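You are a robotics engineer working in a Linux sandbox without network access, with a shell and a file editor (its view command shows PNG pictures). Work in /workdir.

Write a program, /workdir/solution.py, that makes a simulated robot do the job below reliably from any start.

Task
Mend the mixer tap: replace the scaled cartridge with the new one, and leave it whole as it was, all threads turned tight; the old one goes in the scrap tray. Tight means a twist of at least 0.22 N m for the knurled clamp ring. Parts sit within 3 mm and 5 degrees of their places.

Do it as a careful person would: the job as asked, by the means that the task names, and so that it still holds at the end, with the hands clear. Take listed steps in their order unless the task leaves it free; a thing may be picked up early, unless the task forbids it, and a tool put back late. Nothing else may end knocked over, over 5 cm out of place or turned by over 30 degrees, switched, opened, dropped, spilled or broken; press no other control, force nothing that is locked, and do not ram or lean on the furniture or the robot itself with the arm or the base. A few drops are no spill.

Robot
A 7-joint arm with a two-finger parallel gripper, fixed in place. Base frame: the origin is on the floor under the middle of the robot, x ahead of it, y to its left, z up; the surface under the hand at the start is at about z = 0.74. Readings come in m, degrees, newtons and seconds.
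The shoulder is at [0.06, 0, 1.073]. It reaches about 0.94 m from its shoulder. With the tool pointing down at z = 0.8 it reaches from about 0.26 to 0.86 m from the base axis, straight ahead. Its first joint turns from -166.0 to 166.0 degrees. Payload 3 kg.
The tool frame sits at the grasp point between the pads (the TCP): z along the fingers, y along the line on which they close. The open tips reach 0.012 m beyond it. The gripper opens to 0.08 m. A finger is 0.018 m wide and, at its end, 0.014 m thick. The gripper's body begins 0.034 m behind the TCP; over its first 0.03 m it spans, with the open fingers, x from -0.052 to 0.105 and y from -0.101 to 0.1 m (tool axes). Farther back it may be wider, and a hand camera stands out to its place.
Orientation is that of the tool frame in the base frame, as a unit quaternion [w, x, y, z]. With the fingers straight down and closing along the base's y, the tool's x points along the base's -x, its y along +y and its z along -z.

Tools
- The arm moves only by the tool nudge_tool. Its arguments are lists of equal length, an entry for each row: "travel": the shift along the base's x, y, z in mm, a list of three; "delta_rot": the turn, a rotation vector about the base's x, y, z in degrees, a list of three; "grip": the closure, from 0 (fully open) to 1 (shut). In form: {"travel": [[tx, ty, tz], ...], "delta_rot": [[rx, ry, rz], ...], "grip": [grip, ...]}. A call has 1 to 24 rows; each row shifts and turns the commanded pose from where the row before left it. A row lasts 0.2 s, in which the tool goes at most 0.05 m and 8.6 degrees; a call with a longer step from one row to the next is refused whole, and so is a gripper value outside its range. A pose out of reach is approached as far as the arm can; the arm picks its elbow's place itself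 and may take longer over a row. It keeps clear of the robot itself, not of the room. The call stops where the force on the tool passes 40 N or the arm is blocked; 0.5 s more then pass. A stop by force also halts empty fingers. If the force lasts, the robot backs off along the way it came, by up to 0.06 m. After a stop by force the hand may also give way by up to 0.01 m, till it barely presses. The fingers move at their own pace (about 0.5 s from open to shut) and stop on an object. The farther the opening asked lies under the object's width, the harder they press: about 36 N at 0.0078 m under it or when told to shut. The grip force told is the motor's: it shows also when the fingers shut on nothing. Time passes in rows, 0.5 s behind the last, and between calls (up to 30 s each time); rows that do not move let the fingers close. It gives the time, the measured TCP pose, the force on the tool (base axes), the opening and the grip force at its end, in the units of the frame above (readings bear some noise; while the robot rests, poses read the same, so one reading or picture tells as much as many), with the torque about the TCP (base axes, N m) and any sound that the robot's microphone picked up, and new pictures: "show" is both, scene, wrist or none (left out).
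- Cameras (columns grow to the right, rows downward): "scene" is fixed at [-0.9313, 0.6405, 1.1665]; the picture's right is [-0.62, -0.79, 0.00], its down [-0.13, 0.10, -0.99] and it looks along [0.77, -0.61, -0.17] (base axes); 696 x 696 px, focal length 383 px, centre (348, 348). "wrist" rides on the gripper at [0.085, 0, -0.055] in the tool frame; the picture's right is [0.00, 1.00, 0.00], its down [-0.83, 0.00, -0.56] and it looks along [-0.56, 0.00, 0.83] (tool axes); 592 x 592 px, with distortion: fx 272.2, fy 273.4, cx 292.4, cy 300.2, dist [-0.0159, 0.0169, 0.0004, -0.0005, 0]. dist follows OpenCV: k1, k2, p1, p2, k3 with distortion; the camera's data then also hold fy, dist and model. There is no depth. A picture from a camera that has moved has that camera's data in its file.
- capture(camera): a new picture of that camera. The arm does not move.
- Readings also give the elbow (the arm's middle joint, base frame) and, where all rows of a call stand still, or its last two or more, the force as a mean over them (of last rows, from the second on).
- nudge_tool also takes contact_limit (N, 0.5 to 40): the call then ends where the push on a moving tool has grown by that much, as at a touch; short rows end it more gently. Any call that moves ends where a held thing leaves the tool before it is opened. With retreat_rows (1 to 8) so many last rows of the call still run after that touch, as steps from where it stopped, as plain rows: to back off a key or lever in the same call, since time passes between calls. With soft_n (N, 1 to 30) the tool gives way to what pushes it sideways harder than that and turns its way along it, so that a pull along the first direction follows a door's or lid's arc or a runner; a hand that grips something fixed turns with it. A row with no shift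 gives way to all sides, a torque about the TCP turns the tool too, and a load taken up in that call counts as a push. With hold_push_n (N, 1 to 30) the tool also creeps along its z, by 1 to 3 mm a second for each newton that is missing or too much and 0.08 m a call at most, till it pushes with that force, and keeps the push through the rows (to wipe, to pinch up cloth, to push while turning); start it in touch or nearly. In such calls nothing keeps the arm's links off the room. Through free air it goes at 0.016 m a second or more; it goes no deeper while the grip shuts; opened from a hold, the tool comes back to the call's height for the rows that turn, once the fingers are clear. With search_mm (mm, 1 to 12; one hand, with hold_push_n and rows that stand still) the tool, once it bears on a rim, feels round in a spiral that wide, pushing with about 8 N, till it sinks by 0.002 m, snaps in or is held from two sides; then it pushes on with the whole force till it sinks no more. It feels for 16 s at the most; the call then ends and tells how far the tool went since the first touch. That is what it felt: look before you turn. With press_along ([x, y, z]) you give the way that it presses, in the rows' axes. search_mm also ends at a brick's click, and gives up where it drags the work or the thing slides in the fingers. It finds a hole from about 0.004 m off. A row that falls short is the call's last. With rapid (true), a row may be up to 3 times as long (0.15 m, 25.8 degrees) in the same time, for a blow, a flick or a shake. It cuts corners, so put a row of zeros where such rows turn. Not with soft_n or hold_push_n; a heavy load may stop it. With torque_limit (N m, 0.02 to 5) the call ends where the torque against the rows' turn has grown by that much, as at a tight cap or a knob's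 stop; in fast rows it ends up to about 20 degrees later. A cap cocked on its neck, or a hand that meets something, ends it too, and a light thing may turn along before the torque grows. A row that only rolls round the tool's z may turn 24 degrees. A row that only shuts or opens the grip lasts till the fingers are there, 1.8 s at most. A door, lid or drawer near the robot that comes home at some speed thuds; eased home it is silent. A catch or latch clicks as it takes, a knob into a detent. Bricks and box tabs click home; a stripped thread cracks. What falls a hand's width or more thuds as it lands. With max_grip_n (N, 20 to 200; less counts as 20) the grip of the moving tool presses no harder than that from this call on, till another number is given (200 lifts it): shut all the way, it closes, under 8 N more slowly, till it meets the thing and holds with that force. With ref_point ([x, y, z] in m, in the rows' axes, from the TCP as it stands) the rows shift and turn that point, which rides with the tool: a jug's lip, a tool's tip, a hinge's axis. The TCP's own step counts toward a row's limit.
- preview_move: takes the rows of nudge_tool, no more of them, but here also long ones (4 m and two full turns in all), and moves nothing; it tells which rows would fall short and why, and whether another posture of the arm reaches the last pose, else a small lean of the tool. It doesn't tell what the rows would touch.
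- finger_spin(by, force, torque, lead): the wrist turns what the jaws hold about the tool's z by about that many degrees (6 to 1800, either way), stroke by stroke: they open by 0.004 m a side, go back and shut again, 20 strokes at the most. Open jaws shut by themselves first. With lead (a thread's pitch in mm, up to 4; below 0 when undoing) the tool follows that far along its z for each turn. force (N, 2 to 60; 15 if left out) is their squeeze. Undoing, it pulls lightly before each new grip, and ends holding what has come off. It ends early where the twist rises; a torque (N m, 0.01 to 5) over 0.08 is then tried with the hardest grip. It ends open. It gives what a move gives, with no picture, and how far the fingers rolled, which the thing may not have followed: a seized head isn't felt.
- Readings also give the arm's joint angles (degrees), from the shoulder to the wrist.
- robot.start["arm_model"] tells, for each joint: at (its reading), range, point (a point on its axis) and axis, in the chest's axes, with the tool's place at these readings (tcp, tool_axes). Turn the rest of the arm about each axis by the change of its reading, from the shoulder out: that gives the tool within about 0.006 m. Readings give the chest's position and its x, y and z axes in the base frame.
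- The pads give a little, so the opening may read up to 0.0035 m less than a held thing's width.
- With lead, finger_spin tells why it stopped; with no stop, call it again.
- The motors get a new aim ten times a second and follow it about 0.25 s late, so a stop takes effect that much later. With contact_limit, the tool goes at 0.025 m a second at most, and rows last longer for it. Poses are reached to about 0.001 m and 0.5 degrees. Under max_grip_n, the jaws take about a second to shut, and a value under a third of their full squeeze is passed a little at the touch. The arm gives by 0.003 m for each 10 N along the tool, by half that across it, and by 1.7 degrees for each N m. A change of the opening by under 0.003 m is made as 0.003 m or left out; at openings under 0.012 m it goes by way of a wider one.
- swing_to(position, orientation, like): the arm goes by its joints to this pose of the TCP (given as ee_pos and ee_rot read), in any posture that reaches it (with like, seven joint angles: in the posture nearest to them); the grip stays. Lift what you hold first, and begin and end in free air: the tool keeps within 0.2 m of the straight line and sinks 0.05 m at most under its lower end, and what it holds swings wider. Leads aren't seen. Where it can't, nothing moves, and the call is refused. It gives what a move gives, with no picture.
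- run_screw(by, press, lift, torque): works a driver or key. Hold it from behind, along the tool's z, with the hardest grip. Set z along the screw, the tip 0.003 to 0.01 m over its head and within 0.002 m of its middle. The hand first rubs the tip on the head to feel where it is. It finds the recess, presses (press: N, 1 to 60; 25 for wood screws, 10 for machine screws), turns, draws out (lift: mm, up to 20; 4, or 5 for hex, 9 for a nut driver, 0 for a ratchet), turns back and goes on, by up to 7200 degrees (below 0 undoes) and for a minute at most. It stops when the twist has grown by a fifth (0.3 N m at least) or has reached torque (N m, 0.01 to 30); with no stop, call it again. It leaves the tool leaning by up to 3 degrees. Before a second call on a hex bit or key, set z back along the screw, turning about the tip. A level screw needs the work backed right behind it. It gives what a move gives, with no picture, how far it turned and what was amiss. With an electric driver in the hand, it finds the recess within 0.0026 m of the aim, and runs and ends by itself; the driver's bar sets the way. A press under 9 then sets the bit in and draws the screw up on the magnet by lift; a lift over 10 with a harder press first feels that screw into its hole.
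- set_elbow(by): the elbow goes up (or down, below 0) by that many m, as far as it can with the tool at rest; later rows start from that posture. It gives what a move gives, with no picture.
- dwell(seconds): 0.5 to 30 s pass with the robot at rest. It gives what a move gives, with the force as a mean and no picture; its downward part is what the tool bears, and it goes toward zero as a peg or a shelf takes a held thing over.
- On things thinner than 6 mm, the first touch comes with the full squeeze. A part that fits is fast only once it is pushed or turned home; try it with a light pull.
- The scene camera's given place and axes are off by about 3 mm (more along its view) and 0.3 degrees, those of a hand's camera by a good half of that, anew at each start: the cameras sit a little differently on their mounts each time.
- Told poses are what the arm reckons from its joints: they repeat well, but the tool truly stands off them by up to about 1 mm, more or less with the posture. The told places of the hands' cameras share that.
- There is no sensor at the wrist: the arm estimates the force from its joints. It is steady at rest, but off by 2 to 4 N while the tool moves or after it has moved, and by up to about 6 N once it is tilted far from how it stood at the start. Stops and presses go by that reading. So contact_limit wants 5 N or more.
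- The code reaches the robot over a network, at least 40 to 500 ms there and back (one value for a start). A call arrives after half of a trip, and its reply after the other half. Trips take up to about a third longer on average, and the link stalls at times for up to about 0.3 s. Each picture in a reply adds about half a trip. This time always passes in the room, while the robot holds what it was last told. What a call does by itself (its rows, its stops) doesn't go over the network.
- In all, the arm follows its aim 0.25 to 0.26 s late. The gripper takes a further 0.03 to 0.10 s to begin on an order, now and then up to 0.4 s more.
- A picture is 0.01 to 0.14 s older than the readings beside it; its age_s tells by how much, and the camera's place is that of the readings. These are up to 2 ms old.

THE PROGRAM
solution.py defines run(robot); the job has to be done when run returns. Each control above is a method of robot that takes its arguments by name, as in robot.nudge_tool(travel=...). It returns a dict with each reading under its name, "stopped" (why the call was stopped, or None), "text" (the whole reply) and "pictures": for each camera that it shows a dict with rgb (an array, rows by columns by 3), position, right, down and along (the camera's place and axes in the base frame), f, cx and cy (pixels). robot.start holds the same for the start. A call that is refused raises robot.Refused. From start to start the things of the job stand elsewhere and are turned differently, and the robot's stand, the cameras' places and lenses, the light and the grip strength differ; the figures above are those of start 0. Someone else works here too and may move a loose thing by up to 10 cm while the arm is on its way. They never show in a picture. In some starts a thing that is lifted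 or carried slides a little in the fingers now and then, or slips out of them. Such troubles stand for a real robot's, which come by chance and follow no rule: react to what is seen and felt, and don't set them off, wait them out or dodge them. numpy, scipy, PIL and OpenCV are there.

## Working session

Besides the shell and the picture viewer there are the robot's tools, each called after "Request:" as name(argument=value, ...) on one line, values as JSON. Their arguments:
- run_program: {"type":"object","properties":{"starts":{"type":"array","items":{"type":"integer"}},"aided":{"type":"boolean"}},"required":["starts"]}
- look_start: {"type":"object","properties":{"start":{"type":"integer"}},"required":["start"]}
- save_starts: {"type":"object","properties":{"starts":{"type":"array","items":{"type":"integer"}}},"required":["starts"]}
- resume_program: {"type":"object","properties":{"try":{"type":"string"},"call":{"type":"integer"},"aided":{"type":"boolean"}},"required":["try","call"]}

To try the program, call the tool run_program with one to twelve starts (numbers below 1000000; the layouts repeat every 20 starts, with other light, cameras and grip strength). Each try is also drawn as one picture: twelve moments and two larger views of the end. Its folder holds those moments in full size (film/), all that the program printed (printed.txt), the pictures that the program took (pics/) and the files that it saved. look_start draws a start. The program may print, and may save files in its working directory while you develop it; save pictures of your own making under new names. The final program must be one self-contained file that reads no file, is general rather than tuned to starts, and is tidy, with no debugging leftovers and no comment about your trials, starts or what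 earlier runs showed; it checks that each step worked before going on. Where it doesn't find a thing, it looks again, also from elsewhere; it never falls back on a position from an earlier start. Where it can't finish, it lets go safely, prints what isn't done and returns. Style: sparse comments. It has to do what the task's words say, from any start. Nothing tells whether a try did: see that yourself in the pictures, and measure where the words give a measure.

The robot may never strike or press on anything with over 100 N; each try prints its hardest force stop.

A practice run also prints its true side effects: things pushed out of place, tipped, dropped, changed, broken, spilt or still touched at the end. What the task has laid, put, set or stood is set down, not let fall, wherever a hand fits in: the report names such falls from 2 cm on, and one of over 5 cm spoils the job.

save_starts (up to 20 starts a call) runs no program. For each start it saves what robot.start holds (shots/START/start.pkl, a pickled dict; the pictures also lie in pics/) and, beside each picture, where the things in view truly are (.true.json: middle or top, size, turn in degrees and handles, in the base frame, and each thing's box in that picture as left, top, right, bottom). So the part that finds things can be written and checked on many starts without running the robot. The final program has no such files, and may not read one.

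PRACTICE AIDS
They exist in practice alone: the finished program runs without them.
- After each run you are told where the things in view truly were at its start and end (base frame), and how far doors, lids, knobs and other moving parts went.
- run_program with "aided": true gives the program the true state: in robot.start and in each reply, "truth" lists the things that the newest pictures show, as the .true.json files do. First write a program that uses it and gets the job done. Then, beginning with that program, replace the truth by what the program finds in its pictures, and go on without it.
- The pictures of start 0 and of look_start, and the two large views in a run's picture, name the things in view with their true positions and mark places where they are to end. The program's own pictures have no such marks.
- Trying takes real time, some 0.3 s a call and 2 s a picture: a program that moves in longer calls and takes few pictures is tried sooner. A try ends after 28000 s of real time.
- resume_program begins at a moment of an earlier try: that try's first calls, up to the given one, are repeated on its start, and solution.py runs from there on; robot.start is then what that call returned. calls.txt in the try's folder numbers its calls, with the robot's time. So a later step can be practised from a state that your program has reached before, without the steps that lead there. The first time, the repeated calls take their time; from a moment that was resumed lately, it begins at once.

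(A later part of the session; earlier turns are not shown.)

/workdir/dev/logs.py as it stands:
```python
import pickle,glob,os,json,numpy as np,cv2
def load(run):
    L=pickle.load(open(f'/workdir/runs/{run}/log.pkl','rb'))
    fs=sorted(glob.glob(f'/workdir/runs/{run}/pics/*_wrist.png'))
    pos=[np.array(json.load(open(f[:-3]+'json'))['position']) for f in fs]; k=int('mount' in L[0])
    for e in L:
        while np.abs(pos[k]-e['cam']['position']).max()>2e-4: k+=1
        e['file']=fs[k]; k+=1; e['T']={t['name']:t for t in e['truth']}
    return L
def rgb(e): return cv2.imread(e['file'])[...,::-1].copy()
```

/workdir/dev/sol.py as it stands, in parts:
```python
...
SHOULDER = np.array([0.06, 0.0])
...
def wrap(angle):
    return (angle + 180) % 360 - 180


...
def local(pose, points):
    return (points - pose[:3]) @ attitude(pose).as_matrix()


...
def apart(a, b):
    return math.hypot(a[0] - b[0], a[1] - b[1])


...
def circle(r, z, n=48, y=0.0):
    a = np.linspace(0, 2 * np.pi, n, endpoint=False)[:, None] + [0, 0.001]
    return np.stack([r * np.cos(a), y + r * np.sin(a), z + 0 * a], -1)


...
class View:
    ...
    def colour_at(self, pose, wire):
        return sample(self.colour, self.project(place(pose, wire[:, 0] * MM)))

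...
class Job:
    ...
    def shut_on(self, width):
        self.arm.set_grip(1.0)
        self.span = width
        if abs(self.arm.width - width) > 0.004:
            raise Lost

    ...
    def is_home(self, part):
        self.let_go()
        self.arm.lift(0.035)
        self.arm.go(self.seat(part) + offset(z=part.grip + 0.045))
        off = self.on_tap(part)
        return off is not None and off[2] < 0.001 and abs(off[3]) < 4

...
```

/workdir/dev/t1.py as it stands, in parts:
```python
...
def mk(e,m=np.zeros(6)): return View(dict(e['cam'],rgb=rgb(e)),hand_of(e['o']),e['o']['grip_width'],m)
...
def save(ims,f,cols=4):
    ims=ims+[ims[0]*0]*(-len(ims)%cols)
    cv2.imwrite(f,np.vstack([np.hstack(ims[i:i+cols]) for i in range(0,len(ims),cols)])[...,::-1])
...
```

```bash
cd /workdir; cat > dev/rec.sh <<'EOF'
for r in "$@"; do echo "== $r"; grep -h "!\|raised\|is_tight\|is_home.*False\|-> None sup\|Stopped\|mended\|END\|Trace\|Error\|search_mm\|insert  -> False\|DROP\|survey\|fallen\|lay_down\|shut_on.* J " /workdir/runs/$r/printed.txt | grep -v "None pop\|spot_tap\|None \(snap\|click\)" | cut -c1-230; done
EOF
sh dev/rec.sh 022_start2{0,1,2}
```

```text
== 022_start20
 232.4   ! None thud  [653.1 319.4 926.7 y104.5 -4.1 -5.8] [1.4, 2.3, 0.4]
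 232.4   DROP new cartridge
 232.4  pick raised Lost() w 0.08
 236.8  on_tap new cartridge -> None sup 0.28 #40 tap [652.1 319.3 740.2 y45.0 0.0 0.0]
 252.9   survey new cartridge at [-142  233   34] -> False sup 0.00 #44 TRUE [-178   25   17] tilt 90
 282.7   survey new cartridge at [-175   20   15] -> [-178   25   17] lean 92 sup 0.65 #50 TRUE [-178   25   17] tilt 90
 292.8    grasp_fallen new cartridge [479.6 228.3 759.1 y1.4 47.7 79.1] list0 -> ([492.9 220.0 763.2 y328.4 -6.0 -14.7] 0.0355) 
 301.3    shut_on 0.0355 -> None w 0.0338 gf 28.1 J [39.2, 27.9, -15.6, 138.6, -51.8, 5.8, 108.7] hand [493.2 219.9 763.7 y-31.5 -5.9 -14.8] lean 16 F [0.9, 2.0, -0.1]
 305.9    take_fallen new cartridge [479.6 228.3 759.1 y1.4 47.7 79.1] [492.9 220.0 763.2 y328.4 -6.0 -14.7] 0.0355 -> None held [-17.4 0.4 0.1 y29.3 0.8 107.5] #52
 314.3    ! stopped in row 12: the force on the tool changed by as much as was ask None  [380.2 365.9 764.2 y46.4 13.0 -12.3] [-0.5, 0.3, 0.5]
 314.3    lay_down view -> None J [53.0, 29.0, -5.8, 146.2, -9.9, -13.4, 12.0] hand [380.2 365.9 764.2 y46.4 13.0 -12.3] lean 18 F [-0.5, 0.3, 0.5] part lean 90 low 1.8
 334.4   survey new cartridge at [-142  226   19] -> [-141  224   18] lean 92 sup 0.66 #56 TRUE [-141  224   17] tilt 90
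 345.3    grasp_fallen new cartridge [370.1 353.6 759.0 y-2.1 -66.1 63.9] list0 -> ([405.0 390.0 761.0 y44.9 -33.3 28.7] 0.0240) 
 354.1    shut_on 0.0240 -> None w 0.0239 gf 27.7 J [44.9, 49.5, 4.4, 91.4, -3.4, 83.3, 6.0] hand [404.1 389.0 760.3 y44.9 -33.4 28.8] lean 44 F [1.2, 2.0, 1.2]
 359.1    take_fallen new cartridge [370.1 353.6 759.0 y-2.1 -66.1 63.9] [405.0 390.0 761.0 y44.9 -33.3 28.7] 0.0240 -> None held [-35.3 0.0 -35.5 y-44.9 -0.2 48.7] #58
 370.3    ! stopped in row 12: the force on the tool changed by as much as was ask None  [380.3 295.2 789.9 y29.8 23.8 -41.8] [2.5, 0.5, 0.6]
 370.3    lay_down view -> None J [-46.9, 66.7, 64.5, 155.9, -159.7, 61.2, 107.8] hand [380.3 295.2 789.9 y29.8 23.8 -41.8] lean 48 F [2.5, 0.5, 0.6] part lean 1 low 1.8
 375.2    ! None None OUT OF REACH [354.4 279.8 917.5 y29.8 23.7 -41.8] [1.7, 0.0, -1.7]
 377.1   ! None None OUT OF REACH [354.3 280.1 939.8 y29.7 23.5 -41.9] [0.7, 1.6, -1.8]
 377.8   ! None None OUT OF REACH [354.3 280.2 939.6 y29.7 23.5 -41.9] [0.6, 1.5, -1.7]
 378.6   ! None None OUT OF REACH [354.3 280.2 939.6 y29.7 23.5 -41.9] [0.8, 1.5, -1.6]
 380.2   ! None None OUT OF REACH [354.3 280.2 939.6 y29.7 23.5 -41.9] [0.5, 1.7, -1.9]
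 380.9   ! None None OUT OF REACH [354.3 280.2 939.6 y29.7 23.5 -41.9] [0.8, 1.6, -1.8]
 381.7   ! None None OUT OF REACH [354.3 280.2 939.6 y29.7 23.5 -41.9] [0.8, 1.7, -2.0]
 383.3   ! None None OUT OF REACH [354.3 280.2 939.6 y29.7 23.5 -41.9] [0.7, 1.5, -1.7]
 384.0   ! None None OUT OF REACH [354.3 280.2 939.6 y29.7 23.5 -41.9] [0.7, 1.6, -1.8]
 384.8   ! None None OUT OF REACH [354.3 280.2 939.6 y29.7 23.5 -41.9] [0.7, 1.9, -1.9]
 386.4   ! None None OUT OF REACH [354.3 280.2 939.6 y29.7 23.5 -41.9] [0.8, 1.6, -1.6]
 387.1   ! None None OUT OF REACH [354.3 280.2 939.6 y29.7 23.5 -41.9] [0.9, 1.8, -1.8]
 388.6   ! None None OUT OF REACH [357.2 282.7 940.5 y37.7 28.0 -36.6] [0.9, 0.8, -0.6]
 389.4   survey new cartridge at [-206  174   34] -> [-204  174   35] lean 1 sup 0.67 #62 TRUE [-204  172   34] tilt 0
 395.1   ! None None OUT OF REACH [357.2 282.7 940.6 y37.7 28.0 -36.6] [1.1, 0.9, -0.4]
 395.8   ! None None OUT OF REACH [357.2 282.7 940.5 y37.7 28.0 -36.6] [1.1, 0.9, -0.7]
 396.6   ! None None OUT OF REACH [357.2 282.7 940.6 y37.7 28.0 -36.6] [1.1, 0.9, -0.4]
 398.6   ! None None OUT OF REACH [357.2 282.7 940.6 y37.7 28.0 -36.6] [1.1, 0.9, -0.7]
 399.4   ! None None OUT OF REACH [357.2 282.7 940.5 y37.7 28.0 -36.6] [1.3, 0.9, -0.6]
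 400.1   ! None None OUT OF REACH [357.9 282.2 939.7 y37.7 27.6 -36.3] [1.2, 0.8, -0.7]
 401.8   ! None None OUT OF REACH [357.8 282.2 939.7 y37.7 27.6 -36.3] [1.2, 0.5, -0.7]
 409.9   refit new cartridge [385.2 298.6 740.3 y-7.6 0.0 0.0] -> None sup 0.51 #65
 450.0   ! stopped in row 4: it sank and bears again, or is held from two sides;  None  [649.8 318.2 862.3 y45.0 1.4 -1.0] [2.2, 2.8, 1.2]
 450.0   press 10 4 search_mm=3 -> None F [2.2, 2.8, 1.2] [0.0 0.0 70.8 y0.3 0.3 -0.8]
 473.7   ! stopped in row 4: the held thing left the tool; the commanded pose is  None  [683.1 -5.7 833.1 y49.9 0.0 -0.4] [2.3, 0.5, -0.5]
 473.7  pick raised Lost() w 0.0
 480.7  on_tap clamp ring -> None sup 0.33 #77 tap [651.9 319.7 740.2 y45.1 0.0 0.0]
 497.9   survey clamp ring at [-209 -251    9] -> [-207 -257   10] lean 0 sup 0.80 #81 TRUE [-208 -257   10] tilt 0
 589.7   ! stopped in row 15: the torque grew by the amount asked; the commanded  None  [651.6 320.4 860.9 y85.4 0.6 -0.0] [-0.2, 2.6, 0.2]
 595.9   is_tight  -> True [0.77, 0.52, 0.35, 0.11, 0.1, 0.01, 0.65, 0.39]
 616.9   DROP shroud
 616.9  pick raised Lost() w 0.0797
 620.2  on_tap shroud -> None sup 0.30 #98 tap [652.3 319.5 740.2 y44.9 0.0 0.0]
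 636.7   survey shroud at [-212   77   10] -> [-264   77   19] lean 96 sup 0.26 #102 TRUE [-65   5  79] tilt 176
 665.5   survey shroud at [-65   0  95] -> [-65   4  78] lean 176 sup 0.58 #108 TRUE [-65   5  79] tilt 176
 674.8    grasp_fallen shroud [604.0 277.5 827.8 y105.9 122.9 -126.0] list0 -> ([601.7 273.8 829.4 y417.1 50.2 -31.1] 0.0465) 
 687.9    shut_on 0.0465 -> None w 0.0468 gf 27.5 J [-0.1, 31.6, 22.6, 122.5, 125.5, 31.6, -161.2] hand [601.4 273.3 829.2 y56.8 50.4 -30.9] lean 59 F [0.3, 0.6, -1.3]
 692.6    take_fallen shroud [604.0 277.5 827.8 y105.9 122.9 -126.0] [601.7 273.8 829.4 y417.1 50.2 -31.1] 0.0465 -> None held [1.4 -0.4 -4.3 y77.6 3.7 -116.7] #110
 703.0    lay_down view -> None J [27.8, 47.0, 30.5, 114.2, -64.3, 91.6, -11.1] hand [412.0 291.8 765.6 y112.5 -57.5 -23.6] lean 62 F [2.1, 4.9, 1.8] part lean 55 low 2.8
 726.5   survey shroud at [-193  140   28] -> [-188  160   10] lean 1 sup 0.71 #114 TRUE [-188  161    9] tilt 0
 796.0   ! None thud  [652.1 319.3 926.4 y24.8 -6.1 -2.6] [1.0, -1.2, -0.6]
 796.0   DROP lever
 796.0  pick raised Lost() w 0.08
 798.6  on_tap lever -> None sup 0.20 #129 tap [652.0 319.3 740.2 y44.8 0.0 0.0]
 814.7   survey lever at [-188 -126   12] -> [-158 -105   12] lean 2 sup 0.67 #133 TRUE [-178  -76   15] tilt 0
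 835.5    grasp_fallen lever [613.8 134.0 740.6 y350.1 2.1 0.7] list0 -> ([613.9 133.4 757.6 y500.1 0.8 -0.8] 0.0430) 
 850.5    take_fallen lever [613.8 134.0 740.6 y350.1 2.1 0.7] [613.9 133.4 757.6 y500.1 0.8 -0.8] 0.0430 -> None held [0.0 0.2 -18.5 y210.0 1.4 -0.9] #135
 858.1    ! stopped in row 12: the force on the tool changed by as much as was ask None  [429.3 274.0 758.4 y104.8 0.3 -0.0] [-0.4, 2.4, -1.6]
 858.1    lay_down view -> None J [32.6, 25.4, 3.0, 142.4, -5.4, 12.1, -64.3] hand [429.3 274.0 758.4 y104.8 0.3 -0.0] lean 0 F [-0.4, 2.4, -1.6] part lean 2 low -0.5
 879.9   survey lever at [-190  125   12] -> [-189  124   12] lean 1 sup 0.71 #139 TRUE [-190  160   15] tilt 0
The tap is mended.
END t=944 pics=149
== 022_start21
  63.3   DROP lever
  63.3  take_off raised Lost() w 0.0799
  70.8  on_tap lever -> None sup 0.19 #16 tap [285.6 686.1 740.7 y89.9 0.0 0.0]
  95.3   survey lever at [-90  95  15] -> [-67  94  19] lean 151 sup 0.67 #22 TRUE [-100  100   16] tilt 151
 115.5    grasp_fallen lever [186.3 620.5 770.1 y73.5 38.5 146.3] list0 -> ([188.5 620.7 771.5 y359.8 -8.0 4.3] 0.0430) 
 127.1    shut_on 0.0430 -> None w 0.0429 gf 41.9 J [79.4, 44.1, -1.8, 98.3, 5.1, 46.6, 74.6] hand [189.0 620.2 770.3 y-0.5 -8.1 4.3] lean 9 F [0.5, 1.4, -2.5]
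 132.3    take_fallen lever [186.3 620.5 770.1 y73.5 38.5 146.3] [188.5 620.7 771.5 y359.8 -8.0 4.3] 0.0430 -> None held [-2.0 -0.5 -4.6 y104.6 0.4 145.7] #24
 144.8    ! stopped in row 11: the force on the tool changed by as much as was ask None  [409.6 495.3 814.6 y133.8 12.3 59.6] [-1.4, -5.1, 2.1]
 144.8    lay_down view -> None J [29.8, 55.7, 15.1, 80.7, 33.3, 87.3, -105.9] hand [409.6 495.3 814.6 y133.8 12.3 59.6] lean 61 F [-1.4, -5.1, 2.1] part lean 90 low 1.4
 171.4   survey lever at [-185 -111   70] -> [-107 -119   97] lean 117 sup 0.26 #28 TRUE [-143 -129   16] tilt 90
 212.3   survey lever at [-180 -120   15] -> [-176 -117   21] lean 91 sup 0.54 #34 TRUE [-143 -129   16] tilt 90
 233.1    grasp_fallen lever [413.6 504.5 762.2 y250.4 -38.9 -82.5] list0 -> ([406.9 507.0 765.9 y511.7 -9.1 -38.1] 0.0430) 
 244.1    shut_on 0.0430 -> None w 0.0436 gf 41.9 J [59.5, 40.5, 2.1, 110.0, -69.9, 41.7, -31.1] hand [407.9 506.8 766.8 y151.6 -9.0 -38.0] lean 39 F [2.2, 0.4, 2.8]
 249.6    take_fallen lever [413.6 504.5 762.2 y250.4 -38.9 -82.5] [406.9 507.0 765.9 y511.7 -9.1 -38.1] 0.0430 -> None held [-0.9 -0.4 -6.4 y105.9 -1.9 51.3] #36
 259.6    ! stopped in row 12: the force on the tool changed by as much as was ask None  [160.2 496.2 756.4 y45.6 15.6 -15.6] [0.4, 0.7, -0.9]
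 259.6    lay_down view -> None J [58.2, 31.9, 14.9, 130.5, -96.8, 16.9, 118.1] hand [160.2 496.2 756.4 y45.6 15.6 -15.6] lean 22 F [0.4, 0.7, -0.9] part lean 29 low -0.1
 281.7   survey lever at [-185  120   20] -> [-190  119   12] lean 1 sup 0.69 #40 TRUE [-191   85   14] tilt 0
 452.4   DROP old cartridge
 452.4  take_off raised Lost() w 0.0799
 456.6  on_tap old cartridge -> None sup 0.31 #57 tap [285.6 686.1 740.7 y89.9 0.0 0.0]
 484.3   survey old cartridge at [-270  385   15] -> [-300  403   35] lean 97 sup 0.23 #63 
 512.2   survey old cartridge at [  0   0 125] -> [ -7  -2 129] lean 21 sup 0.61 #67 TRUE [ -7   0 128] tilt 20
 523.2    grasp_fallen old cartridge [285.1 690.7 838.0 y0.4 20.6 3.7] list0 -> ([288.0 674.2 882.0 y105.1 -0.6 -2.1] 0.0240) 
 538.0    take_fallen old cartridge [285.1 690.7 838.0 y0.4 20.6 3.7] [288.0 674.2 882.0 y105.1 -0.6 -2.1] 0.0240 -> None held [18.1 0.2 -43.9 y-105.1 0.4 -20.9] #69
 547.5    ! stopped in row 12: the force on the tool changed by as much as was ask None  [35.6 476.9 788.0 y195.1 5.1 -19.2] [0.4, 1.0, -1.5]
 547.5    lay_down view -> None J [40.7, 37.2, 52.9, 134.6, -79.2, 48.6, -39.5] hand [35.6 476.9 788.0 y195.1 5.1 -19.2] lean 20 F [0.4, 1.0, -1.5] part lean 1 low 2.4
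 573.6   survey old cartridge at [-210  251   34] -> [-212  251   34] lean 0 sup 0.65 #73 TRUE [-211  250   33] tilt 0
 638.9   DROP new cartridge
 638.9  pick raised Lost() w 0.0799
 644.2  on_tap new cartridge -> None sup 0.26 #84 tap [285.7 686.0 740.7 y89.8 0.0 0.0]
 662.6   survey new cartridge at [-80 228  39] -> [-77 245  19] lean 94 sup 0.38 #88 TRUE [-79 284  20] tilt 90
 695.1   survey new cartridge at [-80 285  15] -> [-79 283  21] lean 91 sup 0.65 #94 TRUE [-79 284  20] tilt 90
 705.9    grasp_fallen new cartridge [36.4 609.4 762.9 y0.2 4.0 -91.1] list0 -> ([-10.6 607.4 761.9 y181.7 3.8 -43.1] 0.0240) 
 716.9    shut_on 0.0240 -> None w 0.0234 gf 42.0 J [77.7, 53.2, 34.4, 98.5, -75.5, 75.3, -29.3] hand [-10.7 607.6 761.9 y181.7 3.7 -42.8] lean 43 F [-1.4, 0.6, -0.6]
 722.5    take_fallen new cartridge [36.4 609.4 762.9 y0.2 4.0 -91.1] [-10.6 607.4 761.9 y181.7 3.8 -43.1] 0.0240 -> None held [-36.3 -0.3 -30.0 y-179.5 -1.5 50.3] #96
 735.0    ! stopped in row 11: the force on the tool changed by as much as was ask None  [34.1 476.8 787.3 y59.9 43.5 -25.0] [-0.8, 0.5, 1.9]
 735.0    lay_down view -> None J [15.4, 73.1, 67.3, 150.0, -149.5, 83.9, 119.0] hand [34.1 476.8 787.3 y59.9 43.5 -25.0] lean 50 F [-0.8, 0.5, 1.9] part lean 1 low 1.9
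 742.6   ! None None OUT OF REACH [-0.7 461.8 964.8 y34.5 23.9 -13.4] [-0.2, 0.2, -0.2]
 743.6   ! None None OUT OF REACH [-0.6 461.8 964.8 y34.6 24.0 -13.5] [-0.2, 1.0, -0.3]
 757.0   survey new cartridge at [-210  251   33] -> [-208  249   34] lean 0 sup 0.72 #100 TRUE [-207  250   33] tilt 0
 940.9   ! stopped in row 12: the torque grew by the amount asked; the commanded  None  [285.0 686.9 862.5 y148.1 0.1 0.1] [-0.6, 1.7, -0.2]
 948.6   is_tight  -> True [0.01, 0.21, 0.35, 0.68, 0.81, 0.56, 0.37, 0.26]
The tap is mended.
END t=1050 pics=143
== 022_start22
 193.3   ! None thud  [339.9 387.4 926.6 y186.7 -0.9 8.3] [1.1, -0.9, 0.3]
 193.3   DROP clamp ring
 193.3  take_off raised Lost() w 0.0799
 203.9  on_tap clamp ring -> None sup 0.47 #30 tap [616.7 355.0 740.3 y45.2 0.0 0.0]
 229.0   survey clamp ring at [-70  90  15] -> [-68  89  21] lean 80 sup 0.68 #36 TRUE [-69  89  21] tilt 78
 239.4    grasp_fallen clamp ring [496.1 369.7 759.9 y175.3 3.1 79.4] list0 -> ([496.6 369.9 765.1 y177.7 -3.1 -17.4] 0.0400) 
 252.0    shut_on 0.0400 -> None w 0.0410 gf 32.2 J [-107.0, -39.1, 152.3, 126.5, 10.3, 9.4, -135.6] hand [496.7 370.9 765.4 y177.6 -3.0 -17.3] lean 18 F [-0.2, -0.7, -1.5]
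 257.2    take_fallen clamp ring [496.1 369.7 759.9 y175.3 3.1 79.4] [496.6 369.9 765.1 y177.7 -3.1 -17.4] 0.0400 -> None held [0.3 0.6 -3.6 y2.3 3.7 -98.0] #38
 273.0    ! stopped in row 11: the force on the tool changed by as much as was ask None  [646.2 28.9 758.7 y-74.4 50.2 14.0] [0.2, 0.4, -0.5]
 273.0    lay_down view -> None J [-151.2, -66.0, 130.1, 93.1, 84.5, 100.0, 22.7] hand [646.2 28.9 758.7 y-74.4 50.2 14.0] lean 52 F [0.2, 0.4, -0.5] part lean 46 low 2.6
 296.2   survey clamp ring at [-206 -243   22] -> [-211 -259   10] lean 1 sup 0.78 #42 TRUE [-212 -259   10] tilt 0
 396.5   spot_part clamp ring [651.6 22.3 740.7 y-72.7 0.0 0.0] 0.1400 -> None sup 0.19 #59
 414.7    survey clamp ring at [-211 -259   10] -> [-211 -259   10] lean 0 sup 0.79 #63 TRUE [-211 -259   10] tilt 0
 424.3   spot_part clamp ring [651.5 22.4 740.8 y-72.7 0.0 0.0] 0.1400 -> None sup 0.45 #64
 442.6    survey clamp ring at [-211 -259   10] -> [-211 -259   10] lean 0 sup 0.78 #68 TRUE [-211 -259   10] tilt 0
 452.2   spot_part clamp ring [651.5 22.4 740.8 y-72.7 0.0 0.0] 0.1400 -> None sup 0.17 #69
 470.5    survey clamp ring at [-211 -259   10] -> [-211 -259   10] lean 1 sup 0.79 #73 TRUE [-211 -259   10] tilt 0
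 480.3   spot_part clamp ring [651.5 22.3 741.0 y0.0 0.0 0.0] 0.1400 -> None sup 0.45 #74
 500.0    survey clamp ring at [-211 -259   10] -> [-211 -259   10] lean 1 sup 0.80 #78 TRUE [-211 -259   10] tilt 0
 509.7   spot_part clamp ring [651.5 22.4 740.7 y-72.7 0.0 0.0] 0.1400 -> None sup 0.54 #79
 527.9    survey clamp ring at [-211 -259   10] -> [-211 -259   10] lean 1 sup 0.79 #83 TRUE [-211 -259   10] tilt 0
 527.9  pick raised Failure('the clamp ring could not be located') w 0.0797
 527.9 install raised Failure('the clamp ring could not be located') w 0.0797
Stopped: the clamp ring could not be located. Not done: fit the clamp ring; fit the shroud; fit the lever.
END t=535 pics=83
```

```bash
cd /workdir/dev && python3 - <<'EOF'
from t1 import *
L=load('022_start22')
save([rgb(L[i-1]) for i in (59,64,69,79)],'/tmp/b.png',2)
EOF
ls -la --time-style=full-iso ../runs/022_start2*/printed.txt ../runs/022_start2*/pics/00[01]_wrist.png
```

```text
-rw-r--r-- 1 agent agent 539223 1970-01-01 00:00:00.000000000 +0000 ../runs/022_start20/pics/000_wrist.png
-rw-r--r-- 1 agent agent 540032 1970-01-01 00:00:00.000000000 +0000 ../runs/022_start20/pics/001_wrist.png
-rw-r--r-- 1 agent agent  25253 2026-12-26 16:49:26.834661484 +0000 ../runs/022_start20/printed.txt
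-rw-r--r-- 1 agent agent 399682 1970-01-01 00:00:00.000000000 +0000 ../runs/022_start21/pics/000_wrist.png
-rw-r--r-- 1 agent agent 401401 1970-01-01 00:00:00.000000000 +0000 ../runs/022_start21/pics/001_wrist.png
-rw-r--r-- 1 agent agent  21575 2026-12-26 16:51:24.342664401 +0000 ../runs/022_start21/printed.txt
-rw-r--r-- 1 agent agent 560611 1970-01-01 00:00:00.000000000 +0000 ../runs/022_start22/pics/000_wrist.png
-rw-r--r-- 1 agent agent 564029 1970-01-01 00:00:00.000000000 +0000 ../runs/022_start22/pics/001_wrist.png
-rw-r--r-- 1 agent agent  12299 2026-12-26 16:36:18.640023824 +0000 ../runs/022_start22/printed.txt
```

View /tmp/b.png

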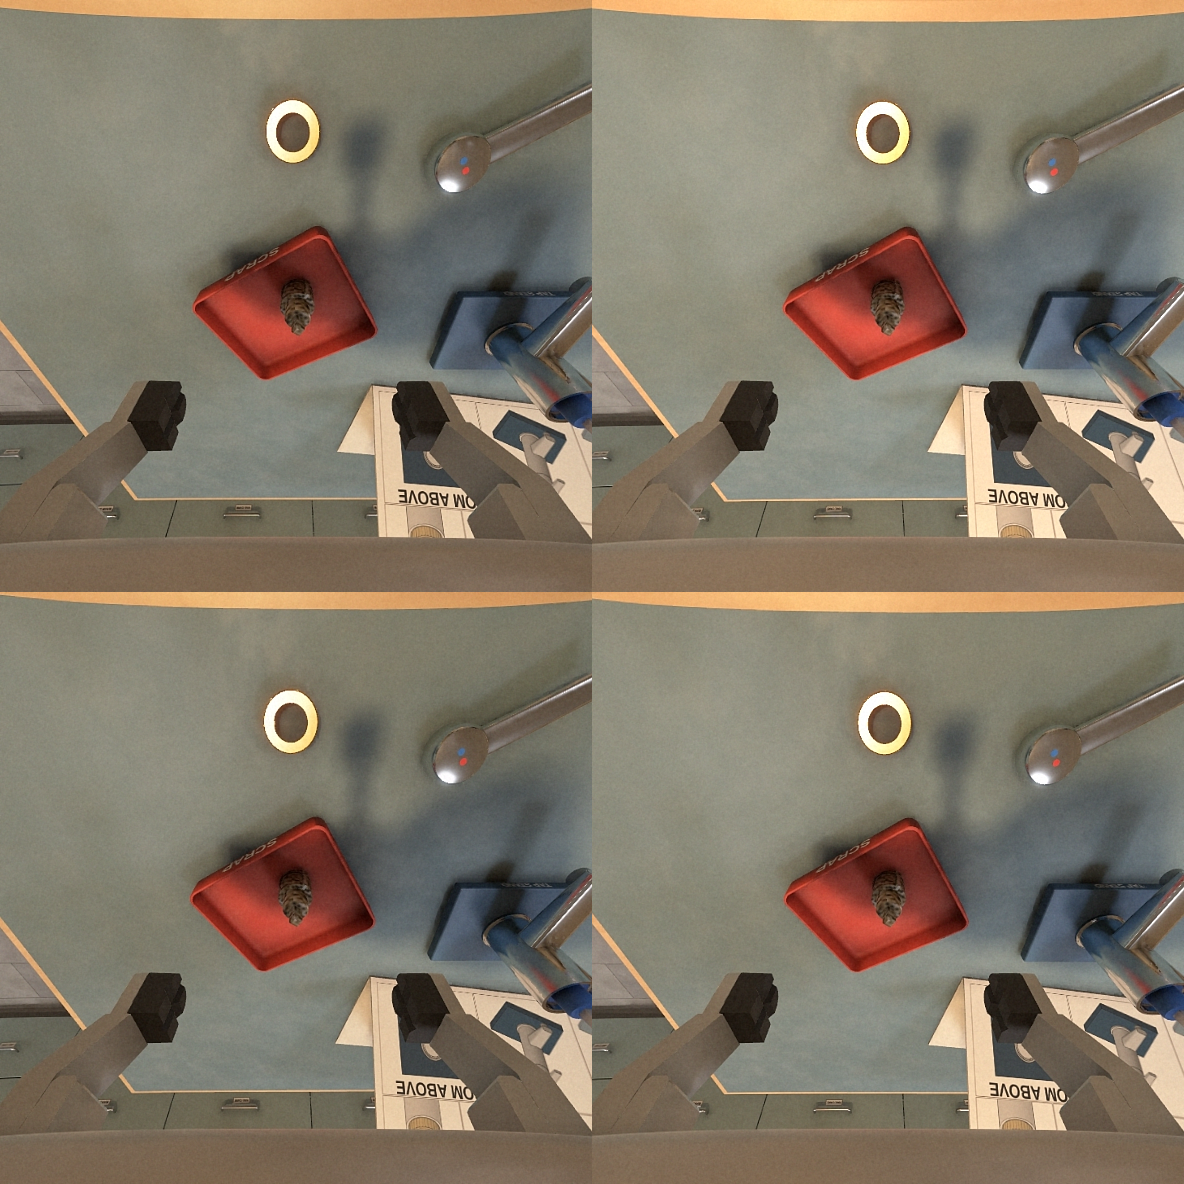

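```bash
cd /workdir/dev && ls ../shots | head -3; python3 - <<'EOF'
import pickle,glob,numpy as np
s=pickle.load(open(sorted(glob.glob('../shots/*/start.pkl'))[0],'rb'))
m=s['arm_model']
print(m if not isinstance(m,dict) else '\n'.join(f'{k}: {v}' for k,v in m.items()))
from t1 import *
L=load('022_start22'); e=L[58]; v=mk(e,e['mount']); p=e['loose']['clamp ring']
print(np.round(v.colour_at(p,circle(16,18.5,12)),2))
EOF
grep -n "preview" ../runs/022_start20/calls.txt | head -5; sed -n 1,3p ../runs/022_start20/calls.txt | cut -c1-300
```

```text
0
1
10
at: [56.83, -7.43, 0.58, 121.15, 0.37, 66.51, 57.71]
range: [[-164.0, 164.0], [-99.0, 99.0], [-164.0, 164.0], [6.0, 174.0], [-164.0, 164.0], [-33.0, 179.0], [-209.0, 119.0]]
point: [[0.06, 0.0, 0.0], [0.06, 0.0, 0.0], [0.0377, -0.0342, 0.3133], [0.0817, 0.0347, 0.324], [0.289, 0.3589, 0.245], [0.289, 0.3589, 0.245], [0.3359, 0.4328, 0.1377]]
axis: [[0.0, 0.0, 1.0], [-0.8371, 0.5471, 0.0], [-0.0707, -0.1082, 0.9916], [-0.8426, 0.5386, -0.0013], [0.4935, 0.7711, -0.4024], [-0.8412, 0.5408, 0.0046], [-0.0061, -0.0009, -1.0]]
slides: [False, False, False, False, False, False, False]
tcp: [0.3353, 0.4327, 0.0377]
tool_axes: [[-1.0, 0.0077, 0.0061], [0.0077, 1.0, -0.001], [-0.0061, -0.0009, -1.0]]
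[[ 5.58  0.   -0.02]
 [ 5.57  0.   -0.05]
 [ 5.55 -0.   -0.11]
 [ 5.49  0.03 -0.22]
 [ 5.43  0.07 -0.34]
 [ 5.39  0.09 -0.42]
 [ 5.33  0.13 -0.48]
 [ 5.36  0.11 -0.45]
 [ 5.45  0.05 -0.3 ]
 [ 5.54  0.   -0.14]
 [ 5.57  0.   -0.06]
 [ 5.58 -0.   -0.03]]
120:120 198.2 s preview_move
170:170 293.8 s preview_move
178:178 307.0 s preview_move
195:195 346.6 s preview_move
203:203 360.3 s preview_move
1 0.8 s nudge_tool
2 4.1 s nudge_tool
3 4.8 s nudge_tool
```

```bash
cd /workdir/dev && python3 - <<'EOF'
import pickle,glob,numpy as np
np.set_printoptions(linewidth=200,suppress=True)
for f in sorted(glob.glob('../runs/019*/log.pkl')+glob.glob('../runs/022*/log.pkl')):
    L=pickle.load(open(f,'rb')); J=np.array([e['o']['joint angles'] for e in L]); E=np.array([e['o']['elbow'] for e in L])
    print(f[8:19],'min',J.min(0).round(),'max',J.max(0).round(),'elbow z min %.2f'%E[:,2].min())
L=pickle.load(open('../runs/022_start22/log.pkl','rb'))
for i,e in list(enumerate(L))[26:50]: print(i+1,e['tag'][:30],e['o']['joint angles'],e['o']['ee_pos'],e['o']['elbow'])
EOF
```

```text
019_start23 min [ -12.  -26.  -35.   84.  -32.    8. -176.] max [ 55.  47.  39. 152.  30.  75.  87.] elbow z min 1.23
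019_start25 min [-139.  -25.   -2.   90.  -57.   14. -179.] max [-86.  54.  63. 150.  17.  77.  89.] elbow z min 1.23
019_start26 min [ -24.  -22.  -28.   83.  -34.    8. -181.] max [ 32.  48.  41. 153.  17.  66.  88.] elbow z min 1.23
019_start27 min [  12.  -20.  -56.  106.  -13.    7. -180.] max [ 77.  47.  16. 153.  49.  72.  87.] elbow z min 1.25
019_start28 min [ -13.  -24.  -21.   87.  -17.    9. -175.] max [ 37.  44.  31. 155.  16.  66. 108.] elbow z min 1.24
019_start29 min [ -16.  -21.  -22.   62.  -33.   17. -173.] max [ 44.  62.  36. 136.  20.  72.  88.] elbow z min 1.15
019_start30 min [   7.  -23.  -48.   91.   -9.    5. -180.] max [ 90.  46.  18. 157.  41.  71.  87.] elbow z min 1.24
019_start31 min [ -19.  -23.  -35.   80.  -30.    5. -176.] max [ 72.  49.  38. 157.  28.  68.  88.] elbow z min 1.22
019_start32 min [  11.  -40.  -31.   74.   -8.   20. -176.] max [ 49.  42.  11. 146.  21.  74.  58.] elbow z min 1.25
019_start33 min [  32.  -32.  -61.   97.  -18.   12. -181.] max [ 91.  52.   1. 152.  54.  70.  89.] elbow z min 1.24
019_start34 min [ -17.  -19.  -16.   79.  -40.   16. -170.] max [ 33.  50.  52. 145.  13.  66.  89.] elbow z min 1.21
019_start35 min [ -13.  -19.  -28.   99.  -36.    5. -178.] max [ 68.  39.  44. 156.  15.  67.  90.] elbow z min 1.27
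022_start20 min [ -74.  -19.  -30.   79. -142.   12. -182.] max [ 57.  99.  97. 172. 110. 105. 119.] elbow z min 1.02
022_start21 min [ -12.  -33.  -15.   43. -111.   19. -183.] max [ 91.  99. 127. 155.  17. 108. 118.] elbow z min 1.04
022_start22 min [-143.  -64.   -4.   84.  -27.   18. -196.] max [ 36.  34. 146. 144.  68.  73.  90.] elbow z min 1.17
27 on_tap/regrip_ring/unscrew [33.3, 33.9, -0.9, 101.9, 1.1, 44.3, 75.8] [0.6156, 0.3548, 0.8649] [0.2649, 0.1331, 1.2889]
28 on_tap/regrip_ring/unscrew [33.8, 33.7, -1.3, 101.9, 0.8, 44.3, 76.9] [0.616, 0.3547, 0.8662] [0.2639, 0.134, 1.29]
29 look_from/free_spot/remove [-44.7, -22.2, 68.7, 129.4, 23.7, 61.1, -34.8] [0.4964, 0.2355, 1.0509] [0.049, 0.119, 1.3772]
30 on_tap/inspect/remove [-103.2, -44.1, 127.3, 99.3, 40.9, 57.8, -36.6] [0.6156, 0.3552, 0.9068] [0.1818, 0.234, 1.2648]
31 look_from/overview/places [-41.4, -11.9, 84.3, 122.6, 13.9, 59.3, -9.7] [0.4332, 0.3833, 1.0498] [0.0711, 0.1, 1.384]
32 look_from/overview/places [-104.6, -25.5, 112.7, 105.6, 25.7, 66.2, -46.0] [0.6451, 0.1702, 1.0511] [0.175, 0.1401, 1.345]
33 survey/_survey/find_fallen [-67.4, -44.5, 105.2, 116.3, 50.8, 61.3, 63.6] [0.4655, 0.4149, 0.9373] [0.0421, 0.249, 1.2832]
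34 survey/_survey/find_fallen [-66.4, -21.1, 105.8, 132.0, 29.2, 45.4, -20.6] [0.4567, 0.3313, 0.9372] [0.0791, 0.155, 1.36]
35 survey/_survey/find_fallen [-98.8, -22.9, 130.5, 119.0, 23.2, 48.1, -111.5] [0.5422, 0.3229, 0.9369] [0.1481, 0.1611, 1.343]
36 survey/_survey/find_fallen [-109.7, -27.8, 146.3, 106.2, 19.3, 51.6, -192.4] [0.5491, 0.4074, 0.937] [0.1729, 0.1809, 1.32]
37 look_from/turn_over/retrieve [-91.8, 14.8, 122.5, 130.3, -14.9, 58.4, -5.8] [0.4964, 0.2338, 1.0516] [0.1281, -0.0399, 1.3901]
38 take_fallen/turn_over/retrieve [-86.2, -17.3, 129.7, 131.5, -3.7, 27.3, -128.6] [0.4845, 0.3718, 0.9268] [0.1139, 0.148, 1.3591]
39 survey/_survey/find_fallen [-101.6, -59.5, 97.2, 113.2, 64.0, 72.9, 57.5] [0.6393, 0.0984, 0.9371] [0.1959, 0.2549, 1.225]
40 survey/_survey/find_fallen [-97.6, -43.1, 97.1, 127.6, 52.3, 59.1, -35.2] [0.5844, 0.0353, 0.937] [0.1711, 0.2099, 1.297]
41 survey/_survey/find_fallen [-123.6, -33.4, 116.7, 115.8, 37.2, 54.1, -120.4] [0.648, -0.0219, 0.9371] [0.235, 0.1299, 1.3161]
42 survey/_survey/find_fallen [-138.5, -32.7, 137.0, 103.4, 26.7, 54.9, -196.4] [0.7028, 0.0412, 0.9367] [0.2629, 0.1041, 1.306]
43 on_tap/inspect/remove [-99.0, -49.2, 120.5, 98.4, 47.8, 61.5, -40.1] [0.6169, 0.3546, 0.907] [0.172, 0.2521, 1.2481]
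44 carry/_carry/take_off [-98.2, -48.1, 118.6, 97.9, 46.8, 63.7, -39.2] [0.6171, 0.3543, 0.9273] [0.1691, 0.2491, 1.2549]
45 scrap/remove/run [-125.2, -57.5, 116.8, 84.1, 52.6, 71.1, -26.1] [0.7544, 0.1339, 0.9279] [0.2851, 0.192, 1.2109]
46 set_down/scrap/remove [-128.6, -64.1, 123.8, 84.2, 57.3, 63.2, -27.5] [0.7545, 0.1337, 0.8285] [0.3032, 0.1951, 1.1701]
47 scrap/remove/run [-125.4, -57.3, 117.1, 84.2, 52.6, 70.8, -26.0] [0.7546, 0.1339, 0.9266] [0.286, 0.191, 1.212]
48 locate/pick/install [-83.9, -51.0, 119.6, 87.9, 46.3, 69.2, -17.5] [0.4889, 0.5442, 0.9472] [0.103, 0.2772, 1.2399]
49 pick/install/_install [-69.5, -59.7, 113.4, 107.7, 64.4, 61.4, 60.9] [0.4343, 0.4896, 0.8438] [0.0299, 0.298, 1.204]
50 pick/install/_install [-71.8, -63.2, 117.8, 106.5, 68.2, 58.2, 60.3] [0.4325, 0.4903, 0.7974] [0.036, 0.3072, 1.1811]
```

```bash
cd /workdir/dev && cat t1.py | head -40; python3 - <<'EOF'
from f0 import *
for s in range(20,32):
    L=load(f'021_start{s}'); T={}
    for e in L: T.update(e['T'])
    t=T['mixer tap leaflet']; tap=[e for e in L if e['tag']=='ref'][0]['tap']
    print(s,np.round(local(tap,np.array(t['centre']))*1000),t['size'],'yaw %.0f'%wrap(t['yaw']+90-tap[3]),t.get('tilt'), 'tap r %.2f'%apart(tap,SHOULDER))
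print(T.keys())
EOF
```

```text
import sys,time,pickle,json; sys.path.insert(0,'/workdir/dev')
from logs import *
from sol import *
np.set_printoptions(precision=2,suppress=True,linewidth=200)
MOUNT=pickle.load(open('/workdir/dev/mount2.pkl','rb')); MOUNT['016_start1']=np.r_[-.0012,.0014,0,-.07,-.2,.1]; MOUNT['015_start1']=MOUNT['016_start1']
NAME = {LEVER.name:'mixer lever', SHROUD.name:'mixer shroud', RING.name:'knurled clamp ring', OLD.name:'scaled cartridge', NEW.name:'new cartridge'}
HALF = {LEVER.name:0.015, SHROUD.name:0.0095, RING.name:0.0095, OLD.name:0.034, NEW.name:0.034}
def hand_of(o):
    w,x,y,z=o['ee_rot']; return pose_of(np.array(o['ee_pos']),Rot.from_quat([x,y,z,w])*FLIP,bearing(o['ee_pos'])-o['joint angles'][6])
def mk(e,m=np.zeros(6)): return View(dict(e['cam'],rgb=rgb(e)),hand_of(e['o']),e['o']['grip_width'],m)
def tpose(T,part):
    t=T[NAME[part.name]]; y=t['yaw']+90; p=np.array(t['centre'])-Z*HALF[part.name]
    if part is LEVER: p=p+0.035*turn(y).apply(X)
    return np.r_[p,y,0,0]
def draw(v,items,pad=25,size=None):
    A=np.vstack([v.project(place(p,s.edges(p,v))[:,0]) for s,p in items]); c=(A.min(0)+A.max(0))/2; h=size or (A.max(0)-A.min(0)).max()/2+pad
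    k=240/h; M=np.array([[k,0,240-k*c[0]],[0,k,240-k*c[1]]])
    im=cv2.warpAffine(v.picture['rgb'],M,(480,480),flags=cv2.INTER_CUBIC); im=(255*(im/255.)**0.7).astype('u1')
    for u in A: cv2.circle(im,tuple(np.round((M@np.r_[u,1])*16).astype(int).tolist()),14,(0,255,0),-1,cv2.LINE_AA,4)
    return im
def save(ims,f,cols=4):
    ims=ims+[ims[0]*0]*(-len(ims)%cols)
    cv2.imwrite(f,np.vstack([np.hstack(ims[i:i+cols]) for i in range(0,len(ims),cols)])[...,::-1])
if __name__=='__main__':
    import sol
    bf=sol.best_fit; last=[0]
    def bf2(*a,**k):
        r=bf(*a,**k); last[0]=r[1]; return r
    sol.best_fit=bf2
    for s in range(20):
        d=pickle.load(open(f'/workdir/shots/{s}/start.pkl','rb')); T={}
        for c in ['scene','wrist']:
            for t in json.load(open(f'/workdir/shots/{s}/pics/000_{c}.true.json'))['things']: T[t['name']]=t
        v=View(d['pictures']['wrist'],hand_of(d),0.08,np.zeros(6)); c=tpose(T,SHROUD); c[2]=.74; t0=time.time(); p=spot_tap(v)
        print(s,'visible',len(WHOLE_TAP.edges(c,v)),'sup %.2f'%last[0],None if p is None else np.r_[(p-c)[:2]*1000,wrap(p[3]-c[3])],'%.1fs'%(time.time()-t0))
    for run in MOUNT:
        L=load(run); c=tpose(L[1]['T'],SHROUD); c[2]=.74
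        for e in L[1:4]:
            v=mk(e); p=spot_tap(v); print(run,e['tag'],'visible',len(WHOLE_TAP.edges(c,v)),'sup %.2f'%last[0],None if p is None else np.r_[(p-c)[:2]*1000,wrap(p[3]-c[3])])
    v=mk(load('017_start3')[16]); v2=mk(load('017_start3')[5]); v3=mk(load('017_start3')[38])
20 [227.  44. 133.] [0.42, 0.193, 0.265] yaw -16 0 tap r 0.67
21 [228.  38. 132.] [0.42, 0.193, 0.265] yaw 8 0 tap r 0.72
22 [230.  46. 133.] [0.42, 0.193, 0.265] yaw -10 0 tap r 0.66
23 [236. -54. 133.] [0.42, 0.193, 0.265] yaw -2 0 tap r 0.64
24 [213. -54. 133.] [0.42, 0.193, 0.265] yaw 6 0 tap r 0.60
25 [225. -11. 133.] [0.42, 0.193, 0.265] yaw -8 0 tap r 0.64
26 [204. -51. 133.] [0.42, 0.193, 0.265] yaw 10 0 tap r 0.64
27 [230.  -3. 133.] [0.42, 0.193, 0.265] yaw -16 0 tap r 0.63
28 [233.  -2. 133.] [0.42, 0.193, 0.265] yaw 9 0 tap r 0.62
29 [221. -57. 133.] [0.42, 0.193, 0.265] yaw -10 0 tap r 0.73
30 [209. -62. 133.] [0.42, 0.193, 0.265] yaw 2 0 tap r 0.62
31 [228.  18. 133.] [0.42, 0.193, 0.265] yaw -4 0 tap r 0.62
dict_keys(['new cartridge', 'mixer shroud', 'mixer lever', 'scrap tray', 'spare parts tray', 'yellow pyjama top', 'mixer tap body', 'mixer tap leaflet', 'scaled cartridge', 'knurled clamp ring'])
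```

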